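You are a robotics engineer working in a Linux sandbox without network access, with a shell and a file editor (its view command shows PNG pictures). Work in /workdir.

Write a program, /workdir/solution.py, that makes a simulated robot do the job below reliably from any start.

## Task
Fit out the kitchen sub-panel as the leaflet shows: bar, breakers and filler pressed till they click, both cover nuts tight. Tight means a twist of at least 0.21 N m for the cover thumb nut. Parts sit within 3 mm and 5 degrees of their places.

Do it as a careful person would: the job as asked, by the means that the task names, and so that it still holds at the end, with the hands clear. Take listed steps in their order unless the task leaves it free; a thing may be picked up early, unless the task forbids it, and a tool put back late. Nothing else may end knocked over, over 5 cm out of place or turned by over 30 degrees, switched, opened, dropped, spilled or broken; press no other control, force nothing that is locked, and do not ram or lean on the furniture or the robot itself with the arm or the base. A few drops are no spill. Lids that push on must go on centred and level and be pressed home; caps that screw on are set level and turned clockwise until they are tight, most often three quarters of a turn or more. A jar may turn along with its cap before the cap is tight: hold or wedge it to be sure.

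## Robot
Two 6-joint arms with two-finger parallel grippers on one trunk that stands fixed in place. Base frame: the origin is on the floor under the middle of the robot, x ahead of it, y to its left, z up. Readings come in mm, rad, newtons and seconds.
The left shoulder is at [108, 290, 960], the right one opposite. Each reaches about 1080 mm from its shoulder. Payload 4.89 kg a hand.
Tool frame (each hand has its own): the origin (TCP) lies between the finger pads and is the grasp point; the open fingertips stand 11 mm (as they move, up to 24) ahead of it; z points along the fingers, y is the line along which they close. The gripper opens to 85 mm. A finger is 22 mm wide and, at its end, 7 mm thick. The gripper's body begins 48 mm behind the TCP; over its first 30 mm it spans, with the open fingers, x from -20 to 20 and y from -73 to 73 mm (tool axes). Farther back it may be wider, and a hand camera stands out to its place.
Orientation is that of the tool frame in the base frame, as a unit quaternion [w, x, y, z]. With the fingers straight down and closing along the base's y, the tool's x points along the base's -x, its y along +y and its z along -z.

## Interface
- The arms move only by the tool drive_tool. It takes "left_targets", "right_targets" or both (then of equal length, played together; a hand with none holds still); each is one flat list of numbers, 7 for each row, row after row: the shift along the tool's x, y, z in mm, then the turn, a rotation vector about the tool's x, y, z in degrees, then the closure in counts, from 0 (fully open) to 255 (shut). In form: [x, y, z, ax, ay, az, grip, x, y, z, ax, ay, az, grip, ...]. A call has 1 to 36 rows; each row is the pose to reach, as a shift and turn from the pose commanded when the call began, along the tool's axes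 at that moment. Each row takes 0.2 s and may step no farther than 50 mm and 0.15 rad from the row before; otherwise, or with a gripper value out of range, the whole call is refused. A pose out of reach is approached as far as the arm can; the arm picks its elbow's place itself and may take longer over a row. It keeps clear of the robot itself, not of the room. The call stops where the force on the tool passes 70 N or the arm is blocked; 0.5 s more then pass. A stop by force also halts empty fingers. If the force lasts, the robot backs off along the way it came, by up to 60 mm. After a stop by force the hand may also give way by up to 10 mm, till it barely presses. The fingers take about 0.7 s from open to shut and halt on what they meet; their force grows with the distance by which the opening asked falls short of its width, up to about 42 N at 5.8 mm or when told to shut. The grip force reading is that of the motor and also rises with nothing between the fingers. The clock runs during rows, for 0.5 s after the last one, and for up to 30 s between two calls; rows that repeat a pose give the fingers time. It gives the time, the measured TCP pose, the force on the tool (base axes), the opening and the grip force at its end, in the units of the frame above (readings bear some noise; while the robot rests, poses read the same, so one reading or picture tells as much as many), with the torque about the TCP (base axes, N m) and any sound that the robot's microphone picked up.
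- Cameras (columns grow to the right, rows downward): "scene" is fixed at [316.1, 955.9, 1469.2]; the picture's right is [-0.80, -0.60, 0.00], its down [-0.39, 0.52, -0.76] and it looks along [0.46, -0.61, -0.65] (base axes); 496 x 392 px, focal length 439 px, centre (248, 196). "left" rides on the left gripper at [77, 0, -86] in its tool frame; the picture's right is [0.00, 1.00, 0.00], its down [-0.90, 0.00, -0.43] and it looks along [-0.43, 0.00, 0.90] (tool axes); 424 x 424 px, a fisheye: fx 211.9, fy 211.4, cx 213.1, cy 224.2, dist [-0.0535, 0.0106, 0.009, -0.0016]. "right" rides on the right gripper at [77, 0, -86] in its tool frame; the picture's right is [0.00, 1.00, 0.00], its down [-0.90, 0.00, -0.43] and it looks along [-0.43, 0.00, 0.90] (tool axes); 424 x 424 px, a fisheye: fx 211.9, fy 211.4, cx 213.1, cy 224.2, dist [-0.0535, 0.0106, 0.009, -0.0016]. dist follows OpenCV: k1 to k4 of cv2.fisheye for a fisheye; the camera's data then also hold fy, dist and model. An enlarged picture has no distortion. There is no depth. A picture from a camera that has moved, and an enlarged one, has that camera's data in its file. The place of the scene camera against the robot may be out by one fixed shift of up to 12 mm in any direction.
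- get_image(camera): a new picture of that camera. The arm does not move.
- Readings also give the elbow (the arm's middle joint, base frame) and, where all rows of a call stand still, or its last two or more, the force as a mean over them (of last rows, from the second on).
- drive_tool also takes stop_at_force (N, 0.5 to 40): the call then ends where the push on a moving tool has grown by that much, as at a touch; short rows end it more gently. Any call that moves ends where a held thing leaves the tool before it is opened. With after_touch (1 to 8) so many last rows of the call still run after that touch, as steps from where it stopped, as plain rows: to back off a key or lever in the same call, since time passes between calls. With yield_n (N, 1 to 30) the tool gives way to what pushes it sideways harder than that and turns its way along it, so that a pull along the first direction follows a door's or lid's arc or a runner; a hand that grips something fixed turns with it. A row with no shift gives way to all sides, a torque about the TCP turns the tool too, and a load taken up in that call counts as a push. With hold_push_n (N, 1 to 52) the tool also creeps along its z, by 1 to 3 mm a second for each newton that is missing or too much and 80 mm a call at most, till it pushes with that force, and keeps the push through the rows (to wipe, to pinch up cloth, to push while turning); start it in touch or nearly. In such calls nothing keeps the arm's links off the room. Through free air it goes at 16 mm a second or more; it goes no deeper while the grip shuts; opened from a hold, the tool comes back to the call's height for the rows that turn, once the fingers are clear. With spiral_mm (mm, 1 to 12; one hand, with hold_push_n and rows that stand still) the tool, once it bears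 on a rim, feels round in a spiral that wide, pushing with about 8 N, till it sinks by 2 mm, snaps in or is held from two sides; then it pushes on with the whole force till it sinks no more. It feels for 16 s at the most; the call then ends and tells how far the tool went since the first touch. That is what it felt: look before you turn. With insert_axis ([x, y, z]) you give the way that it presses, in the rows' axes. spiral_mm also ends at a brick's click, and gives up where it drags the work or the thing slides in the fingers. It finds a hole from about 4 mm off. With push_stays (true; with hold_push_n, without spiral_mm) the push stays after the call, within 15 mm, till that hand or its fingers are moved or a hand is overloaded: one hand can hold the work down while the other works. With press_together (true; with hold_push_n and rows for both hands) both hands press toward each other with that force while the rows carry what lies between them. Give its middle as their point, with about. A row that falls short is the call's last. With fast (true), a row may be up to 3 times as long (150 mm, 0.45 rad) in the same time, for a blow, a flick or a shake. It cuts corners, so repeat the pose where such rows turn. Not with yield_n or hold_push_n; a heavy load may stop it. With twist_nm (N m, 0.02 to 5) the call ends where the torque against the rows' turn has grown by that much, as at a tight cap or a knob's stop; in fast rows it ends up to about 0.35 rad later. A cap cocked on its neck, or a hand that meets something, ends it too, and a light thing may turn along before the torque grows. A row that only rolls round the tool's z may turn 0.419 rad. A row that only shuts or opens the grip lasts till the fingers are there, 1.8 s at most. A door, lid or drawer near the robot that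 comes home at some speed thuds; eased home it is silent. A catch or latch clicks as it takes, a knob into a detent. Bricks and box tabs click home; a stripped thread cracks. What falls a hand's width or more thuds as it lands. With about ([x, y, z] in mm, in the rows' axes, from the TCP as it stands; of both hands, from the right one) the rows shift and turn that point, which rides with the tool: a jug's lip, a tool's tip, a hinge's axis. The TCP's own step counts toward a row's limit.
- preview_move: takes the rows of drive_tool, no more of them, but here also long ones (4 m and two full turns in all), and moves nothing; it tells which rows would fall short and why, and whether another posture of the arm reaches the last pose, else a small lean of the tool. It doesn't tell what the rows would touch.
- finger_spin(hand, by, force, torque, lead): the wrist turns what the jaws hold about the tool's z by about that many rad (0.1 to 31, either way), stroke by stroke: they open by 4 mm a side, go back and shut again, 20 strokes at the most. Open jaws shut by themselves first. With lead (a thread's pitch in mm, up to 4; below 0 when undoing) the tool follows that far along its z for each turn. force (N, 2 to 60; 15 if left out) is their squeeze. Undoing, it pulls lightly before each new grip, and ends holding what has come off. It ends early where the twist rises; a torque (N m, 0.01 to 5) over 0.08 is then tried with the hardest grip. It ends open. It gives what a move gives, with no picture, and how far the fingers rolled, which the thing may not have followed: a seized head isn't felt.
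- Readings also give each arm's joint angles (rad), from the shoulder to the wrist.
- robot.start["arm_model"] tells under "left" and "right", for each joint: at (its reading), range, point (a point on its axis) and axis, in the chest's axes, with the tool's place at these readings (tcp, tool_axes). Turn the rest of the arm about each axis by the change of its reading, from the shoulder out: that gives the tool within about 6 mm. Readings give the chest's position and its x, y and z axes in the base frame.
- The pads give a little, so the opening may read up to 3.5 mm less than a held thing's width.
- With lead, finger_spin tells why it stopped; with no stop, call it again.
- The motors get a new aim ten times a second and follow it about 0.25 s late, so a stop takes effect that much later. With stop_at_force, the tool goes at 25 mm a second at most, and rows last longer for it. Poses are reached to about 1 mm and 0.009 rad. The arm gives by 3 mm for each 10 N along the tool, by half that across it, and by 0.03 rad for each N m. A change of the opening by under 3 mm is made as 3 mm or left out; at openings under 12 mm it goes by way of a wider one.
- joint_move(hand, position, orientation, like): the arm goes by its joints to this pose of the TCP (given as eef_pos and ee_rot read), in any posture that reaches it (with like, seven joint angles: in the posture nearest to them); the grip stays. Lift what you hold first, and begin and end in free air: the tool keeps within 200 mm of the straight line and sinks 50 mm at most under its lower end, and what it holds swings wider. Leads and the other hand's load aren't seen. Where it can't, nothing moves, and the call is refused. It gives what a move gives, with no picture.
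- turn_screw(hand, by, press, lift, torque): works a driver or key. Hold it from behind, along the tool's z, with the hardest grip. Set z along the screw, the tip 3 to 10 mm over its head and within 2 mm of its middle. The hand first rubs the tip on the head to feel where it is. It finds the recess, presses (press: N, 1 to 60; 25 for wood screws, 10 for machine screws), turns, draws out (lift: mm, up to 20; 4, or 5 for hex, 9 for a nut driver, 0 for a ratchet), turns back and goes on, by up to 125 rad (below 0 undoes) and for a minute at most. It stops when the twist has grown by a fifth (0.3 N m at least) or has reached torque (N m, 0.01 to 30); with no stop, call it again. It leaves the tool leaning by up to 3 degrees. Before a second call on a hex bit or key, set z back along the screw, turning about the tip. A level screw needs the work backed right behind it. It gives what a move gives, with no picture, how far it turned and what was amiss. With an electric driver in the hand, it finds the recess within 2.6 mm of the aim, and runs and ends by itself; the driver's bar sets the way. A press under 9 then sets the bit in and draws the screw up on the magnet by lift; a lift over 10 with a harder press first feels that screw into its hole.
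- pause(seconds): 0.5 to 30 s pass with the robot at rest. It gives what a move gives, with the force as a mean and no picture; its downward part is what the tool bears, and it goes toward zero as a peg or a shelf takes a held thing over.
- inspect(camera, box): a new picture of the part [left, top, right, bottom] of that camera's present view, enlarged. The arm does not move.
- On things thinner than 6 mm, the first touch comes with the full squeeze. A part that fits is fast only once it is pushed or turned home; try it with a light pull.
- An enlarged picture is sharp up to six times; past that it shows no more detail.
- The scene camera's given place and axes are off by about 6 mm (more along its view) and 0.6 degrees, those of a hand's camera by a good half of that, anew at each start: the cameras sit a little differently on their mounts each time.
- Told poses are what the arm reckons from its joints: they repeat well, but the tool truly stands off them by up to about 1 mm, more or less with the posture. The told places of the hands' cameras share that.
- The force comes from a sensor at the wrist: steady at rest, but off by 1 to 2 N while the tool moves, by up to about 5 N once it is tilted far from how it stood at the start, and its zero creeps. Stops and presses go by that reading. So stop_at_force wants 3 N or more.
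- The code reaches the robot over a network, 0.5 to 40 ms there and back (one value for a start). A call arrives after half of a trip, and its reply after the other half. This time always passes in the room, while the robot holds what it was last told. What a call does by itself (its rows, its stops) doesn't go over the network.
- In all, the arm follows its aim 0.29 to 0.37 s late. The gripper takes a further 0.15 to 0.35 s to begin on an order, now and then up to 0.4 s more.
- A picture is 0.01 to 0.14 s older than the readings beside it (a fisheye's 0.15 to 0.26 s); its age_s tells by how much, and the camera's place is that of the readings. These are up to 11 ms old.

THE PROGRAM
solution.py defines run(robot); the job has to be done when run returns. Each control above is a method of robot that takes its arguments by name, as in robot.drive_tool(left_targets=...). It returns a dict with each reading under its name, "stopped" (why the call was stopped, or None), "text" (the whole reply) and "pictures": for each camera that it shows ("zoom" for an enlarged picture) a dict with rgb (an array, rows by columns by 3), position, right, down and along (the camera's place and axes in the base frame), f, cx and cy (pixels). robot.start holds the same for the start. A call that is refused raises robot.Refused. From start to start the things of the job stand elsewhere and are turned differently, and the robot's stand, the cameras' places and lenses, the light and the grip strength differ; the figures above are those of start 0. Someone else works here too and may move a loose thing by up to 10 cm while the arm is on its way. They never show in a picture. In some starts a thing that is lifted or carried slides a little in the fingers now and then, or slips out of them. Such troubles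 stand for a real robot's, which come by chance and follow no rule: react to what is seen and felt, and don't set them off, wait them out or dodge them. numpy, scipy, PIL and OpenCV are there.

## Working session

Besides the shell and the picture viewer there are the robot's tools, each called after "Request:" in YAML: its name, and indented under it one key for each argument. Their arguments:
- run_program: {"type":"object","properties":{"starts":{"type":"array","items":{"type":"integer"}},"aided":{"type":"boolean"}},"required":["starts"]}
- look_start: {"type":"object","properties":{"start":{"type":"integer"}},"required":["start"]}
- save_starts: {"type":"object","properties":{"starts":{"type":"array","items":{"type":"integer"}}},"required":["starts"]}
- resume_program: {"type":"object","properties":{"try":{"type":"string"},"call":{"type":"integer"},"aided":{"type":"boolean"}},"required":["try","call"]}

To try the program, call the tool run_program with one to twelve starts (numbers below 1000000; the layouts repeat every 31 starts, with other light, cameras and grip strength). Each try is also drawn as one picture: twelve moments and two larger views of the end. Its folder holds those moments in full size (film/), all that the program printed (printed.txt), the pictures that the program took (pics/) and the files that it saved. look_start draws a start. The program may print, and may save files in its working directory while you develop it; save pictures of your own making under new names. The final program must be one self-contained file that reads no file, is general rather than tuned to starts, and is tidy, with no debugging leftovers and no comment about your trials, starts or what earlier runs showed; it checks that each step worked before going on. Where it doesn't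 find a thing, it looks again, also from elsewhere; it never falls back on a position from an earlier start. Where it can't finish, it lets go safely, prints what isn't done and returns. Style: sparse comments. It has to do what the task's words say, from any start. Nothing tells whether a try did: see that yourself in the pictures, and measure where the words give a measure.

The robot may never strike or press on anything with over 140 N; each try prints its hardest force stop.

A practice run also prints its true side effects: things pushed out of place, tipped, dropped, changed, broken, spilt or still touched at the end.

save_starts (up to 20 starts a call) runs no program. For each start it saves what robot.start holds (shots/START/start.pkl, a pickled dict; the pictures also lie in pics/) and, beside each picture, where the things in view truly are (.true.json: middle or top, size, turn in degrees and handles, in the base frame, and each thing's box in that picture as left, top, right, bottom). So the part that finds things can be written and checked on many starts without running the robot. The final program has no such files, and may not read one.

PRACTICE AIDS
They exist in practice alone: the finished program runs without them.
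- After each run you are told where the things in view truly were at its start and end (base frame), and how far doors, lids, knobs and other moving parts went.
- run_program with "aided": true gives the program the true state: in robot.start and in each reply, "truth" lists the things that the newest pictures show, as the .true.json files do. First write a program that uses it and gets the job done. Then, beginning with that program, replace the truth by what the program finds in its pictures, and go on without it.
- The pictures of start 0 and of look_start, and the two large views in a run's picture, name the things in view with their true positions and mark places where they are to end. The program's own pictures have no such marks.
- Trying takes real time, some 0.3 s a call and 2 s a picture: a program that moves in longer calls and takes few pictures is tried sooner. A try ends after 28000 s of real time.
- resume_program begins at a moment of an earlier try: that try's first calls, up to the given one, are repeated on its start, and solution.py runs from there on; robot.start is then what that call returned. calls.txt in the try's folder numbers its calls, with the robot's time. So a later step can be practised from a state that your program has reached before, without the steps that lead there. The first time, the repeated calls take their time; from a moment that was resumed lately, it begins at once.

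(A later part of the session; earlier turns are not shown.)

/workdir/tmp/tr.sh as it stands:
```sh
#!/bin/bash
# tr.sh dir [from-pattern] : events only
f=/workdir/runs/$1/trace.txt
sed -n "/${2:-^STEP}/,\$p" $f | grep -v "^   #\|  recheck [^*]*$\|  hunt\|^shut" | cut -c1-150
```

Request:
run_program:
  starts: [0,2,27,9,17,18,21,23,25,30]

```text
start 0: the program ran to its end; ended at 1606 s after 543 calls; force stops 0; side effects: none; picture: runs/021_start0/film.png
truly, at the start (base frame, mm): sub-panel box middle [857.0, 359.0, 791.0], turned -90.0 degrees; sub-panel cover middle [812.0, 653.0, 780.0], turned 0.0 degrees; forty amp breaker middle [804.0, 5.0, 788.0], turned -90.0 degrees; ground fault breaker middle [713.0, 171.0, 766.0], turned 26.0 degrees; twenty amp breaker middle [661.0, 272.0, 788.0], turned 0.0 degrees; fifteen amp breaker middle [805.0, 80.0, 788.0], turned -90.0 degrees; ground fault breaker middle [805.0, 160.0, 788.0], turned -90.0 degrees; twenty amp breaker middle [629.0, 178.0, 766.0], turned 180.0 degrees; twenty amp breaker middle [699.0, -17.0, 788.0], turned -90.0 degrees; fifteen amp breaker middle [713.0, 44.0, 766.0], turned 46.0 degrees; neutral bar middle [684.0, 448.0, 760.0], turned -5.0 degrees; cover thumb nut middle [1009.0, 110.0, 762.0], turned 177.0 degrees; filler plate middle [693.0, 521.0, 769.0], turned -90.0 degrees; cover thumb nut middle [909.0, 4.0, 762.0], turned -90.0 degrees; folded orange t-shirt middle [804.0, -231.0, 774.0], turned -89.0 degrees; folded orange t-shirt middle [813.0, -229.0, 754.0], turned -91.0 degrees
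truly, at the end (base frame, mm): sub-panel box middle [857.0, 359.0, 791.0], turned -90.0 degrees; sub-panel cover middle [858.0, 359.0, 826.0], turned -90.0 degrees; forty amp breaker middle [825.0, 461.0, 801.0], turned -90.0 degrees; ground fault breaker middle [824.0, 347.0, 801.0], turned -91.0 degrees; twenty amp breaker middle [824.0, 296.0, 801.0], turned -91.0 degrees; fifteen amp breaker middle [824.0, 372.0, 801.0], turned -90.0 degrees; ground fault breaker middle [825.0, 423.0, 801.0], turned -90.0 degrees; twenty amp breaker middle [823.0, 271.0, 801.0], turned -90.0 degrees; twenty amp breaker middle [824.0, 398.0, 801.0], turned -91.0 degrees; fifteen amp breaker middle [823.0, 245.0, 801.0], turned -90.0 degrees; neutral bar middle [915.0, 359.0, 786.0], turned -90.0 degrees; cover thumb nut middle [901.0, 227.0, 823.0], turned 92.0 degrees; filler plate middle [825.0, 321.0, 821.0], turned 90.0 degrees; cover thumb nut middle [903.0, 491.0, 823.0], turned -173.0 degrees; panel layout board middle [900.0, 359.0, 755.0], turned -90.0 degrees; sub-panel leaflet middle [1063.0, 358.0, 887.0], turned -90.0 degrees

start 2: the program ran to its end; ended at 1568 s after 531 calls; force stops 0; side effects: none; picture: runs/021_start2/film.png
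truly, at the start (base frame, mm): sub-panel box middle [846.0, 346.0, 791.0], turned -90.0 degrees; sub-panel cover middle [799.0, 639.0, 780.0], turned 0.0 degrees; forty amp breaker middle [795.0, -9.0, 788.0], turned -90.0 degrees; ground fault breaker middle [691.0, 141.0, 788.0], turned -90.0 degrees; twenty amp breaker middle [691.0, 26.0, 788.0], turned -90.0 degrees; fifteen amp breaker middle [796.0, 66.0, 788.0], turned -90.0 degrees; ground fault breaker middle [796.0, 146.0, 788.0], turned -90.0 degrees; twenty amp breaker middle [691.0, 83.0, 788.0], turned -90.0 degrees; twenty amp breaker middle [661.0, 193.0, 766.0], turned 67.0 degrees; fifteen amp breaker middle [901.0, 131.0, 788.0], turned -90.0 degrees; neutral bar middle [652.0, 315.0, 765.0], turned -123.0 degrees; cover thumb nut middle [994.0, 39.0, 762.0], turned 180.0 degrees; filler plate middle [670.0, 453.0, 766.0], turned -173.0 degrees; cover thumb nut middle [900.0, -9.0, 762.0], turned -90.0 degrees
truly, at the end (base frame, mm): sub-panel box middle [846.0, 345.0, 791.0], turned -90.0 degrees; sub-panel cover middle [846.0, 346.0, 826.0], turned -90.0 degrees; forty amp breaker middle [813.0, 447.0, 801.0], turned -90.0 degrees; ground fault breaker middle [813.0, 409.0, 801.0], turned -90.0 degrees; twenty amp breaker middle [813.0, 384.0, 801.0], turned -90.0 degrees; fifteen amp breaker middle [813.0, 358.0, 801.0], turned -91.0 degrees; ground fault breaker middle [813.0, 333.0, 801.0], turned -90.0 degrees; twenty amp breaker middle [813.0, 282.0, 801.0], turned -90.0 degrees; twenty amp breaker middle [813.0, 257.0, 801.0], turned -90.0 degrees; fifteen amp breaker middle [813.0, 231.0, 801.0], turned -90.0 degrees; neutral bar middle [904.0, 345.0, 786.0], turned 90.0 degrees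; cover thumb nut middle [891.0, 213.0, 823.0], turned 149.0 degrees; filler plate middle [813.0, 308.0, 821.0], turned -90.0 degrees; cover thumb nut middle [891.0, 477.0, 823.0], turned -81.0 degrees; sub-panel leaflet middle [1051.0, 346.0, 887.0], turned -90.0 degrees; panel layout board middle [888.0, 346.0, 755.0], turned -90.0 degrees
890 s: the left hand did not arrive: stopped in row 26 (left hand): the held thing left the tool; the commanded pose is now the measured one

start 27: the program ran to its end; ended at 1716 s after 594 calls; force stops 0; side effects: none; picture: runs/021_start27/film.png
truly, at the start (base frame, mm): sub-panel box middle [907.0, 352.0, 791.0], turned -90.0 degrees; sub-panel cover middle [860.0, 645.0, 780.0], turned 0.0 degrees; forty amp breaker middle [858.0, -3.0, 788.0], turned -90.0 degrees; ground fault breaker middle [713.0, 195.0, 766.0], turned 42.0 degrees; twenty amp breaker middle [737.0, 33.0, 766.0], turned 109.0 degrees; fifteen amp breaker middle [858.0, 72.0, 788.0], turned -90.0 degrees; ground fault breaker middle [857.0, 152.0, 788.0], turned -90.0 degrees; twenty amp breaker middle [753.0, 89.0, 788.0], turned -90.0 degrees; twenty amp breaker middle [701.0, -29.0, 766.0], turned -179.0 degrees; fifteen amp breaker middle [962.0, 137.0, 788.0], turned -90.0 degrees; neutral bar middle [735.0, 354.0, 768.0], turned 139.0 degrees; cover thumb nut middle [963.0, 62.0, 762.0], turned -90.0 degrees; filler plate middle [702.0, 504.0, 766.0], turned -106.0 degrees; cover thumb nut middle [963.0, -3.0, 762.0], turned -90.0 degrees
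truly, at the end (base frame, mm): sub-panel box middle [907.0, 352.0, 791.0], turned -90.0 degrees; sub-panel cover middle [908.0, 352.0, 826.0], turned -90.0 degrees; forty amp breaker middle [874.0, 453.0, 801.0], turned -90.0 degrees; ground fault breaker middle [874.0, 339.0, 801.0], turned -90.0 degrees; twenty amp breaker middle [874.0, 288.0, 801.0], turned -90.0 degrees; fifteen amp breaker middle [874.0, 364.0, 801.0], turned -90.0 degrees; ground fault breaker middle [874.0, 415.0, 801.0], turned -90.0 degrees; twenty amp breaker middle [874.0, 390.0, 801.0], turned -90.0 degrees; twenty amp breaker middle [874.0, 263.0, 801.0], turned -90.0 degrees; fifteen amp breaker middle [874.0, 237.0, 801.0], turned -90.0 degrees; neutral bar middle [965.0, 352.0, 786.0], turned -90.0 degrees; cover thumb nut middle [952.0, 220.0, 823.0], turned -62.0 degrees; filler plate middle [875.0, 314.0, 821.0], turned -90.0 degrees; cover thumb nut middle [952.0, 484.0, 823.0], turned -74.0 degrees; panel layout board middle [950.0, 352.0, 755.0], turned -90.0 degrees; sub-panel leaflet middle [1113.0, 352.0, 887.0], turned -90.0 degrees
1391 s: the fingers did not close on the part

start 9: the program ran to its end; ended at 1554 s after 531 calls; force stops 0; side effects: none; picture: runs/021_start9/film.png
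truly, at the start (base frame, mm): sub-panel box middle [846.0, 346.0, 791.0], turned -90.0 degrees; sub-panel cover middle [799.0, 639.0, 780.0], turned 0.0 degrees; forty amp breaker middle [795.0, -9.0, 788.0], turned -90.0 degrees; ground fault breaker middle [692.0, 166.0, 766.0], turned 108.0 degrees; twenty amp breaker middle [691.0, 26.0, 788.0], turned -90.0 degrees; fifteen amp breaker middle [796.0, 66.0, 788.0], turned -90.0 degrees; ground fault breaker middle [796.0, 146.0, 788.0], turned -90.0 degrees; twenty amp breaker middle [621.0, 96.0, 766.0], turned 174.0 degrees; twenty amp breaker middle [690.0, -32.0, 788.0], turned -90.0 degrees; fifteen amp breaker middle [901.0, 131.0, 788.0], turned -90.0 degrees; neutral bar middle [705.0, 409.0, 764.0], turned -107.0 degrees; cover thumb nut middle [634.0, 276.0, 762.0], turned -24.0 degrees; filler plate middle [681.0, 506.0, 769.0], turned -90.0 degrees; cover thumb nut middle [900.0, -9.0, 762.0], turned -90.0 degrees
truly, at the end (base frame, mm): sub-panel box middle [846.0, 346.0, 791.0], turned -90.0 degrees; sub-panel cover middle [847.0, 346.0, 826.0], turned -90.0 degrees; forty amp breaker middle [813.0, 447.0, 801.0], turned -90.0 degrees; ground fault breaker middle [813.0, 333.0, 801.0], turned -90.0 degrees; twenty amp breaker middle [813.0, 282.0, 801.0], turned -90.0 degrees; fifteen amp breaker middle [813.0, 358.0, 801.0], turned -90.0 degrees; ground fault breaker middle [813.0, 409.0, 801.0], turned -90.0 degrees; twenty amp breaker middle [813.0, 257.0, 801.0], turned -90.0 degrees; twenty amp breaker middle [813.0, 384.0, 801.0], turned -90.0 degrees; fifteen amp breaker middle [813.0, 231.0, 801.0], turned -90.0 degrees; neutral bar middle [904.0, 346.0, 786.0], turned -90.0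 degrees; cover thumb nut middle [890.0, 478.0, 823.0], turned -35.0 degrees; filler plate middle [814.0, 308.0, 821.0], turned 90.0 degrees; cover thumb nut middle [891.0, 214.0, 823.0], turned -65.0 degrees; sub-panel leaflet middle [1052.0, 346.0, 887.0], turned -90.0 degrees; panel layout board middle [888.0, 346.0, 755.0], turned -90.0 degrees
737 s: the left hand did not arrive: stopped in row 15 (left hand): the held thing left the tool; the commanded pose is now the measured one
741 s: the 20 slipped out

start 17: the program ran to its end; ended at 1804 s after 618 calls; force stops 0; side effects: none; picture: runs/021_start17/film.png
truly, at the start (base frame, mm): sub-panel box middle [857.0, 363.0, 791.0], turned -88.0 degrees; sub-panel cover middle [801.0, 654.0, 780.0], turned 2.0 degrees; forty amp breaker middle [818.0, 6.0, 788.0], turned -88.0 degrees; ground fault breaker middle [678.0, 208.0, 766.0], turned 17.0 degrees; twenty amp breaker middle [712.0, 38.0, 788.0], turned -88.0 degrees; fifteen amp breaker middle [816.0, 81.0, 788.0], turned -88.0 degrees; ground fault breaker middle [814.0, 161.0, 788.0], turned -88.0 degrees; twenty amp breaker middle [710.0, 96.0, 788.0], turned -88.0 degrees; twenty amp breaker middle [691.0, -13.0, 766.0], turned -101.0 degrees; fifteen amp breaker middle [919.0, 150.0, 788.0], turned -88.0 degrees; neutral bar middle [671.0, 408.0, 764.0], turned -95.0 degrees; cover thumb nut middle [921.0, 75.0, 762.0], turned -88.0 degrees; filler plate middle [688.0, 518.0, 769.0], turned -88.0 degrees; cover thumb nut middle [923.0, 10.0, 762.0], turned -88.0 degrees; folded orange t-shirt middle [804.0, -231.0, 774.0], turned -89.0 degrees
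truly, at the end (base frame, mm): sub-panel box middle [858.0, 363.0, 791.0], turned -88.0 degrees; sub-panel cover middle [859.0, 363.0, 826.0], turned -88.0 degrees; forty amp breaker middle [822.0, 463.0, 801.0], turned -88.0 degrees; ground fault breaker middle [825.0, 349.0, 801.0], turned -88.0 degrees; twenty amp breaker middle [824.0, 400.0, 801.0], turned -88.0 degrees; fifteen amp breaker middle [824.0, 374.0, 801.0], turned -88.0 degrees; ground fault breaker middle [823.0, 425.0, 801.0], turned -88.0 degrees; twenty amp breaker middle [827.0, 298.0, 801.0], turned -88.0 degrees; twenty amp breaker middle [828.0, 273.0, 801.0], turned -88.0 degrees; fifteen amp breaker middle [828.0, 248.0, 801.0], turned -88.0 degrees; neutral bar middle [916.0, 365.0, 786.0], turned -88.0 degrees; cover thumb nut middle [907.0, 232.0, 823.0], turned -19.0 degrees; filler plate middle [827.0, 324.0, 821.0], turned 92.0 degrees; cover thumb nut middle [899.0, 496.0, 823.0], turned -172.0 degrees; panel layout board middle [900.0, 364.0, 755.0], turned -88.0 degrees; sub-panel leaflet middle [1063.0, 369.0, 887.0], turned -88.0 degrees
966 s: the 20 did not go into its seat

start 18: the program ran to its end; ended at 695 s after 276 calls; force stops 0; side effects: none; picture: runs/021_start18/film.png
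truly, at the start (base frame, mm): sub-panel box middle [858.0, 361.0, 791.0], turned -89.0 degrees; sub-panel cover middle [808.0, 653.0, 780.0], turned 1.0 degrees; forty amp breaker middle [811.0, 5.0, 788.0], turned -89.0 degrees; ground fault breaker middle [681.0, 164.0, 766.0], turned 158.0 degrees; twenty amp breaker middle [706.0, 39.0, 788.0], turned -89.0 degrees; fifteen amp breaker middle [810.0, 80.0, 788.0], turned -89.0 degrees; ground fault breaker middle [810.0, 160.0, 788.0], turned -89.0 degrees; twenty amp breaker middle [705.0, 97.0, 788.0], turned -89.0 degrees; twenty amp breaker middle [706.0, -18.0, 788.0], turned -89.0 degrees; fifteen amp breaker middle [915.0, 146.0, 788.0], turned -89.0 degrees; neutral bar middle [680.0, 303.0, 765.0], turned -8.0 degrees; cover thumb nut middle [916.0, 71.0, 762.0], turned -89.0 degrees; filler plate middle [718.0, 465.0, 766.0], turned 134.0 degrees; cover thumb nut middle [916.0, 6.0, 762.0], turned -89.0 degrees; folded orange t-shirt middle [804.0, -231.0, 774.0], turned -89.0 degrees; folded orange t-shirt middle [813.0, -229.0, 754.0], turned -91.0 degrees
truly, at the end (base frame, mm): sub-panel box middle [858.0, 361.0, 791.0], turned -89.0 degrees; sub-panel cover middle [808.0, 653.0, 780.0], turned 1.0 degrees; forty amp breaker middle [824.0, 462.0, 801.0], turned -89.0 degrees; ground fault breaker middle [822.0, 35.0, 766.0], turned 174.0 degrees; twenty amp breaker middle [706.0, 39.0, 788.0], turned -89.0 degrees; fifteen amp breaker middle [825.0, 373.0, 801.0], turned -89.0 degrees; ground fault breaker middle [824.0, 424.0, 801.0], turned -90.0 degrees; twenty amp breaker middle [705.0, 97.0, 788.0], turned -89.0 degrees; twenty amp breaker middle [825.0, 399.0, 801.0], turned -89.0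 degrees; fifteen amp breaker middle [915.0, 146.0, 788.0], turned -89.0 degrees; neutral bar middle [916.0, 361.0, 786.0], turned 91.0 degrees; cover thumb nut middle [916.0, 71.0, 762.0], turned -89.0 degrees; filler plate middle [718.0, 465.0, 766.0], turned 108.0 degrees; cover thumb nut middle [916.0, 6.0, 762.0], turned -89.0 degrees; folded orange t-shirt middle [804.0, -231.0, 774.0], turned -89.0 degrees; folded orange t-shirt middle [813.0, -229.0, 754.0], turned -91.0 degrees
561 s: the GF has moved
587 s: the GF has moved
614 s: the GF has moved
640 s: the GF has moved
666 s: the GF has moved
693 s: the GF has moved
Not done: GF breaker in slot 6, 20 breaker in slot 8, 20 breaker in slot 9, 15 breaker in slot 10, cover, filler plate, left thumb nut, right thumb nut

start 21: the program ran to its end; ended at 1780 s after 613 calls; force stops 0; side effects: none; picture: runs/021_start21/film.png
truly, at the start (base frame, mm): sub-panel box middle [846.0, 346.0, 791.0], turned -90.0 degrees; sub-panel cover middle [799.0, 639.0, 780.0], turned 0.0 degrees; forty amp breaker middle [666.0, 200.0, 779.0], turned 104.0 degrees; ground fault breaker middle [624.0, 303.0, 766.0], turned 175.0 degrees; twenty amp breaker middle [653.0, 16.0, 766.0], turned 61.0 degrees; fifteen amp breaker middle [796.0, 66.0, 788.0], turned -90.0 degrees; ground fault breaker middle [796.0, 146.0, 788.0], turned -90.0 degrees; twenty amp breaker middle [701.0, 113.0, 766.0], turned 106.0 degrees; twenty amp breaker middle [690.0, -32.0, 788.0], turned -90.0 degrees; fifteen amp breaker middle [901.0, 131.0, 788.0], turned -90.0 degrees; neutral bar middle [676.0, 316.0, 772.0], turned -90.0 degrees; cover thumb nut middle [901.0, 56.0, 762.0], turned -90.0 degrees;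 filler plate middle [711.0, 493.0, 766.0], turned 179.0 degrees; cover thumb nut middle [900.0, -9.0, 762.0], turned -90.0 degrees; folded orange t-shirt middle [804.0, -231.0, 774.0], turned -89.0 degrees; folded orange t-shirt middle [813.0, -229.0, 754.0], turned -91.0 degrees
truly, at the end (base frame, mm): sub-panel box middle [846.0, 346.0, 791.0], turned -90.0 degrees; sub-panel cover middle [847.0, 345.0, 826.0], turned -90.0 degrees; forty amp breaker middle [813.0, 447.0, 801.0], turned -90.0 degrees; ground fault breaker middle [813.0, 333.0, 801.0], turned -90.0 degrees; twenty amp breaker middle [813.0, 282.0, 801.0], turned -90.0 degrees; fifteen amp breaker middle [813.0, 358.0, 801.0], turned -90.0 degrees; ground fault breaker middle [813.0, 409.0, 801.0], turned -90.0 degrees; twenty amp breaker middle [813.0, 257.0, 801.0], turned -90.0 degrees; twenty amp breaker middle [813.0, 384.0, 801.0], turned -90.0 degrees; fifteen amp breaker middle [813.0, 231.0, 801.0], turned -90.0 degrees; neutral bar middle [904.0, 346.0, 786.0], turned 90.0 degrees; cover thumb nut middle [891.0, 478.0, 823.0], turned -115.0 degrees; filler plate middle [814.0, 307.0, 821.0], turned 90.0 degrees; cover thumb nut middle [891.0, 214.0, 823.0], turned -113.0 degrees; sub-panel leaflet middle [1052.0, 346.0, 887.0], turned -90.0 degrees; panel layout board middle [888.0, 346.0, 755.0], turned -90.0 degrees
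707 s: the left hand did not arrive: stopped in row 6 (left hand): the held thing left the tool; the commanded pose is now the measured one
714 s: the 20 slipped out
1141 s: the left hand did not arrive: stopped in row 26 (left hand): the held thing left the tool; the commanded pose is now the measured one

start 23: the program ran to its end; ended at 337 s after 130 calls; force stops 0; side effects: none; picture: runs/021_start23/film.png
truly, at the start (base frame, mm): sub-panel box middle [846.0, 346.0, 791.0], turned -90.0 degrees; sub-panel cover middle [799.0, 639.0, 780.0], turned 0.0 degrees; forty amp breaker middle [795.0, -9.0, 788.0], turned -90.0 degrees; ground fault breaker middle [654.0, 162.0, 766.0], turned -127.0 degrees; twenty amp breaker middle [642.0, 245.0, 766.0], turned -121.0 degrees; fifteen amp breaker middle [796.0, 66.0, 788.0], turned -90.0 degrees; ground fault breaker middle [796.0, 146.0, 788.0], turned -90.0 degrees; twenty amp breaker middle [691.0, 83.0, 788.0], turned -90.0 degrees; twenty amp breaker middle [690.0, -32.0, 788.0], turned -90.0 degrees; fifteen amp breaker middle [901.0, 131.0, 788.0], turned -90.0 degrees; neutral bar middle [705.0, 314.0, 760.0], turned 83.0 degrees; cover thumb nut middle [901.0, 56.0, 762.0], turned -90.0 degrees; filler plate middle [668.0, 424.0, 766.0], turned 160.0 degrees; cover thumb nut middle [610.0, 62.0, 756.0], turned 175.0 degrees; panel layout board middle [888.0, 346.0, 755.0], turned -90.0 degrees
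truly, at the end (base frame, mm): sub-panel box middle [846.0, 346.0, 791.0], turned -90.0 degrees; sub-panel cover middle [799.0, 639.0, 780.0], turned 0.0 degrees; forty amp breaker middle [795.0, -9.0, 788.0], turned -90.0 degrees; ground fault breaker middle [654.0, 162.0, 766.0], turned -127.0 degrees; twenty amp breaker middle [666.0, 485.0, 788.0], turned -91.0 degrees; fifteen amp breaker middle [796.0, 66.0, 788.0], turned -90.0 degrees; ground fault breaker middle [796.0, 146.0, 788.0], turned -90.0 degrees; twenty amp breaker middle [691.0, 83.0, 788.0], turned -90.0 degrees; twenty amp breaker middle [690.0, -32.0, 788.0], turned -90.0 degrees; fifteen amp breaker middle [901.0, 131.0, 788.0], turned -90.0 degrees; neutral bar middle [705.0, 314.0, 760.0], turned 83.0 degrees; cover thumb nut middle [901.0, 56.0, 762.0], turned -90.0 degrees; filler plate middle [665.0, 21.0, 769.0], turned -180.0 degrees; cover thumb nut middle [610.0, 62.0, 756.0], turned 175.0 degrees; panel layout board middle [888.0, 346.0, 755.0], turned -90.0 degrees; sub-panel leaflet middle [1051.0, 346.0, 887.0], turned -90.0 degrees
234 s: there is no way to take the bar
253 s: there is no way to take the bar
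274 s: there is no way to take the bar
291 s: there is no way to take the bar
312 s: there is no way to take the bar
331 s: there is no way to take the bar
Not done: neutral bar, 40 breaker in slot 1, GF breaker in slot 3, 20 breaker in slot 4, 15 breaker in slot 5, GF breaker in slot 6, 20 breaker in slot 8, 20 breaker in slot 9, 15 breaker in slot 10, cover, filler plate, left thumb nut, right thumb nut

start 25: the program ran to its end; ended at 1729 s after 585 calls; force stops 0; side effects: none; picture: runs/021_start25/film.png
truly, at the start (base frame, mm): sub-panel box middle [846.0, 346.0, 791.0], turned -90.0 degrees; sub-panel cover middle [799.0, 639.0, 780.0], turned 0.0 degrees; forty amp breaker middle [795.0, -9.0, 788.0], turned -90.0 degrees; ground fault breaker middle [642.0, 182.0, 766.0], turned 161.0 degrees; twenty amp breaker middle [619.0, 53.0, 766.0], turned -177.0 degrees; fifteen amp breaker middle [796.0, 66.0, 788.0], turned -90.0 degrees; ground fault breaker middle [706.0, 224.0, 766.0], turned 126.0 degrees; twenty amp breaker middle [691.0, 83.0, 788.0], turned -90.0 degrees; twenty amp breaker middle [690.0, -32.0, 788.0], turned -90.0 degrees; fifteen amp breaker middle [901.0, 131.0, 788.0], turned -90.0 degrees; neutral bar middle [674.0, 305.0, 768.0], turned 14.0 degrees; cover thumb nut middle [999.0, 88.0, 762.0], turned -107.0 degrees; filler plate middle [719.0, 408.0, 766.0], turned -123.0 degrees; cover thumb nut middle [900.0, -9.0, 762.0], turned -90.0 degrees
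truly, at the end (base frame, mm): sub-panel box middle [846.0, 346.0, 791.0], turned -90.0 degrees; sub-panel cover middle [845.0, 346.0, 826.0], turned -90.0 degrees; forty amp breaker middle [813.0, 447.0, 801.0], turned -90.0 degrees; ground fault breaker middle [813.0, 409.0, 801.0], turned -90.0 degrees; twenty amp breaker middle [813.0, 257.0, 801.0], turned -90.0 degrees; fifteen amp breaker middle [813.0, 358.0, 801.0], turned -90.0 degrees; ground fault breaker middle [813.0, 333.0, 801.0], turned -90.0 degrees; twenty amp breaker middle [813.0, 282.0, 801.0], turned -90.0 degrees; twenty amp breaker middle [813.0, 384.0, 801.0], turned -90.0 degrees; fifteen amp breaker middle [813.0, 231.0, 801.0], turned -90.0 degrees; neutral bar middle [904.0, 346.0, 786.0], turned 90.0 degrees; cover thumb nut middle [891.0, 214.0, 823.0], turned 163.0 degrees; filler plate middle [812.0, 308.0, 821.0], turned -90.0 degrees; cover thumb nut middle [891.0, 478.0, 823.0], turned -113.0 degrees; sub-panel leaflet middle [1051.0, 346.0, 887.0], turned -90.0 degrees; panel layout board middle [888.0, 346.0, 755.0], turned -90.0 degrees

start 30: the program ran to its end; ended at 1663 s after 557 calls; force stops 0; side effects: none; picture: runs/021_start30/film.png
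truly, at the start (base frame, mm): sub-panel box middle [854.0, 358.0, 791.0], turned -90.0 degrees; sub-panel cover middle [807.0, 651.0, 780.0], turned 0.0 degrees; forty amp breaker middle [804.0, 3.0, 788.0], turned -90.0 degrees; ground fault breaker middle [629.0, 122.0, 767.0], turned -180.0 degrees; twenty amp breaker middle [699.0, 38.0, 788.0], turned -90.0 degrees; fifteen amp breaker middle [691.0, 208.0, 766.0], turned -85.0 degrees; ground fault breaker middle [804.0, 158.0, 788.0], turned -90.0 degrees; twenty amp breaker middle [699.0, 95.0, 788.0], turned -90.0 degrees; twenty amp breaker middle [700.0, -20.0, 788.0], turned -90.0 degrees; fifteen amp breaker middle [909.0, 143.0, 788.0], turned -90.0 degrees; neutral bar middle [677.0, 346.0, 768.0], turned -60.0 degrees; cover thumb nut middle [909.0, 68.0, 762.0], turned -90.0 degrees; filler plate middle [679.0, 481.0, 766.0], turned -162.0 degrees; cover thumb nut middle [909.0, 3.0, 762.0], turned -90.0 degrees; folded orange t-shirt middle [804.0, -231.0, 774.0], turned -89.0 degrees; folded orange t-shirt middle [813.0, -229.0, 754.0], turned -91.0 degrees
truly, at the end (base frame, mm): sub-panel box middle [855.0, 358.0, 791.0], turned -90.0 degrees; sub-panel cover middle [855.0, 357.0, 826.0], turned -90.0 degrees; forty amp breaker middle [822.0, 459.0, 801.0], turned -90.0 degrees; ground fault breaker middle [822.0, 345.0, 801.0], turned -90.0 degrees; twenty amp breaker middle [822.0, 294.0, 800.0], turned -90.0 degrees; fifteen amp breaker middle [822.0, 243.0, 801.0], turned -90.0 degrees; ground fault breaker middle [822.0, 421.0, 801.0], turned -90.0 degrees; twenty amp breaker middle [822.0, 269.0, 801.0], turned -90.0 degrees; twenty amp breaker middle [822.0, 396.0, 801.0],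 turned -90.0 degrees; fifteen amp breaker middle [822.0, 370.0, 801.0], turned -90.0 degrees; neutral bar middle [913.0, 358.0, 786.0], turned 90.0 degrees; cover thumb nut middle [900.0, 490.0, 823.0], turned 133.0 degrees; filler plate middle [822.0, 319.0, 821.0], turned -90.0 degrees; cover thumb nut middle [900.0, 226.0, 823.0], turned -116.0 degrees; panel layout board middle [897.0, 358.0, 755.0], turned -90.0 degrees; sub-panel leaflet middle [1060.0, 358.0, 887.0], turned -90.0 degrees
```

```bash
cd /workdir; grep Mem tmp/mem.log | sort -k3 -n | tail -1; grep -h "^SLIDE\|^twist\|^TROUBLE" runs/021_*/trace.txt | grep -v "no way\|has moved" | sed 's/stopped in row \([0-9]*\) (left hand): /r\1 /; s/; the commanded.*measured one//; s/; the commanded pose now.*the tool got//' | cut -c1-170; echo; tmp/tr.sh 021_start18 "slot 6" | head -24; tmp/tr.sh 021_start23 | head -24
```

```text
Mem:            3984        2163        1530          13         516        1821
twist r32 the torque grew by the amount asked (np.float64(0.41580762066332744), np.float64(15.137676744458808)) [0.02, 0.05, -0.11]
twist r3 the torque grew by the amount asked (np.float64(0.36713588075260867), np.float64(0.2399208937134526)) [-0.57, -0.07, 0.1]
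TROUBLE the 20 did not go into its seat
SLIDE nut 0.92 [-1.05 -0.03  0.85] 1.87 down [-0.01 -0.    1.  ]
twist r35 the torque grew by the amount asked (np.float64(0.42832073318596076), np.float64(16.182708313075036)) [0.17, -0.28, 0.0]
twist r3 the torque grew by the amount asked (np.float64(0.708093613111061), np.float64(0.26420631397028815)) [0.21, -0.12, -0.06]
SLIDE bar 0.90 [0.75 0.02 3.33] 0.00 down [-0.   -0.01  1.  ]
SLIDE cover 0.75 [-0.06  0.05  1.58] 0.00 down [-0. -0.  1.]
TROUBLE the left hand did not arrive: r26 the held thing left the tool
twist r4 the torque grew by the amount asked (np.float64(0.23309463245264886), np.float64(0.6248516234569036)) [0.41, 0.07, -0.01]
twist r16 the torque grew by the amount asked (np.float64(0.5600225060514443), np.float64(7.216943843255432)) [0.27, 0.11, -0.07]
SLIDE bar 0.83 [-0.48 -0.05  2.06] 2.32 down [-0.5  -0.    0.87]
SLIDE GF 0.89 [ 0.32 -0.02  1.98] 0.00 down [-0.71  0.    0.71]
TROUBLE the left hand did not arrive: r6 the held thing left the tool
TROUBLE the 20 slipped out
SLIDE 20 0.85 [ 3.19 -0.03  3.95] 0.00 down [ 0.71 -0.    0.71]
TROUBLE the left hand did not arrive: r26 the held thing left the tool
SLIDE filler 0.57 [6.63 0.   4.08] 0.00 down [0.77 0.   0.64]
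twist r6 the torque grew by the amount asked (np.float64(0.38055170713257563), np.float64(2.3003018941185203)) [0.13, -0.02, 0.02]
twist r4 the torque grew by the amount asked (np.float64(0.5957347358786383), np.float64(0.6303109880006649)) [0.31, 0.1, -0.11]
SLIDE GF 0.97 [-0.59  0.01  1.85] 0.00 down [0.87 0.   0.5 ]
twist r4 the torque grew by the amount asked (np.float64(0.6802754814557361), np.float64(0.35366548083568206)) [0.21, 0.03, -0.05]
twist r2 the torque grew by the amount asked (np.float64(0.5392167489479508), np.float64(0.4255819266333191)) [-0.41, 0.11, 0.1]
SLIDE bar 0.97 [0.97 0.02 2.23] 0.00 down [0.5  0.   0.87]
SLIDE GF 0.84 [-0.27  0.02 -1.57] 0.75 down [-0.71 -0.    0.71]
SLIDE 20 0.88 [-2.37  0.02 -0.1 ] 6.36 down [-0.86  0.    0.5 ]
SLIDE cover 0.61 [-0.12  0.03  5.14] 0.00 down [ 0. -0.  1.]
SLIDE filler 0.79 [ 0.4  -0.01 -0.47] 0.00 down [-0.5   0.    0.86]
twist r12 the torque grew by the amount asked (np.float64(0.10570162608179495), np.float64(5.027882582710066)) [0.55, 0.11, -0.16]
TROUBLE the fingers did not close on the part
twist r3 the torque grew by the amount asked (np.float64(0.19967608794256658), np.float64(0.23037165432713322)) [0.15, 0.0, -0.05]
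SLIDE 15 0.77 [ -7.74   0.   -14.66] 17.60 down [-0.71  0.    0.71]
SLIDE filler 0.95 [ 0.15 -0.02  0.2 ] 2.38 down [-0. -0.  1.]
twist r11 the torque grew by the amount asked (np.float64(0.3893174318600464), np.float64(4.2371464262230205)) [-0.57, 0.09, -0.14]
twist r8 the torque grew by the amount asked (np.float64(0.25503539063866676), np.float64(2.884763942082705)) [-0.29, -0.04, -0.23]
SLIDE bar 0.96 [-0.19  0.02  2.53] 0.00 down [ 0.   -0.01  1.  ]
SLIDE 20 0.92 [-0.2   0.03  7.46] 0.00 down [-0.  0.  1.]
SLIDE 20 0.91 [ 0.64  0.   -2.33] 0.00 down [-0.71  0.    0.71]
TROUBLE the left hand did not arrive: r15 the held thing left the tool
TROUBLE the 20 slipped out
SLIDE filler 0.89 [-0.32  0.    2.48] 0.00 down [-0. -0.  1.]
twist r25 the torque grew by the amount asked (np.float64(0.09600465396141349), np.float64(11.424226656517048)) [0.01, 0.27, -0.12]
twist r3 the torque grew by the amount asked (np.float64(0.32634341303711073), np.float64(0.43150271899185116)) [0.09, 0.12, 0.05]

STEP GF breaker in slot 6
  recheck GF 0.87 0.40 0.42 *
MOVE GF [-178.17 -195.04   11.75] tilt 90.31 w 74.00 85 slope 0.34  [ -40.  -325.    12.2] 90.00
  hover 0.90 0.44 0.19
  sight GF 0.82 [-0.14 -0.05 -0.03]
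  watch 0.75
  recheck GF 0.90 0.77 0.62 *
MOVE GF [ -39.58 -325.62   12.26] tilt 90.42 w 74.00 85 slope 45.42  [-160.  -175.    34.5] 0.00
  hover 0.00 0.43 0.12
TROUBLE the GF has moved
  recheck GF 0.91 0.19 0.18 *
MOVE GF [ -39.52 -325.69   12.1 ] tilt 90.51 w 74.00 85 slope 45.51  [-160.  -175.    34.5] 0.00
  hover 0.00 0.58 0.08
TROUBLE the GF has moved
  recheck GF 0.88 0.37 0.19 *
MOVE GF [ -39.7  -325.7    12.52] tilt 90.36 w 74.00 85 slope 45.36  [-160.  -175.    34.5] 0.00
  hover 0.00 0.53 0.11
TROUBLE the GF has moved
  recheck GF 0.90 0.27 0.16 *
MOVE GF [ -39.64 -325.69   12.23] tilt 90.39 w 74.00 85 slope 45.40  [-160.  -175.    34.5] 0.00
  hover 0.00 0.41 0.02
TROUBLE the GF has moved
  recheck GF 0.91 0.21 0.05 *
MOVE GF [ -39.61 -325.55   12.09] tilt 90.41 w 74.00 85 slope 45.41  [-160.  -175.    34.5] 0.00
STEP neutral bar
  recheck 20 0.92 0.45 0.54 *
MOVE 20 [-203.52 -101.     12.64] tilt 90.06 w 74.00 85 slope 45.06  [-180.   140.    34.5] 0.00
  hover 0.89 0.82 0.18
  sight 20 0.77 [ 0.78 -0.04 -0.38]
  watch 0.80
  recheck filler 0.85 0.64 0.13 *
MOVE filler [-178.16   77.72   12.66] tilt 89.58 w 16.00 30 slope 29.58  [-180. -325.   15.] 0.00
  hover 0.84 0.33 0.20
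  sight filler 0.81 [ 0.72 -0.02 -0.52]
  watch 0.79
  recheck GF 0.88 0.64 0.51 *
TROUBLE there is no way to take the bar
  recheck bar 0.90 0.73 0.38 *
TROUBLE there is no way to take the bar
  recheck bar 0.91 0.26 0.45 *
TROUBLE there is no way to take the bar
  recheck bar 0.88 0.32 0.13 *
TROUBLE there is no way to take the bar
  recheck bar 0.85 0.04 0.09 *
TROUBLE there is no way to take the bar
  recheck bar 0.88 0.17 0.10 *
TROUBLE there is no way to take the bar
```

```bash
cd /workdir && wc -l src/*.py
```

```text
  180 src/a_geom.py
   69 src/b_arm.py
   64 src/c_shape.py
  145 src/d_parts.py
  135 src/e_view.py
  212 src/f_hand.py
  101 src/g_fit.py
  167 src/h_find.py
  166 src/i_plan.py
  173 src/j_bench.py
  274 src/k_handle.py
  211 src/l_job.py
 1897 total
```

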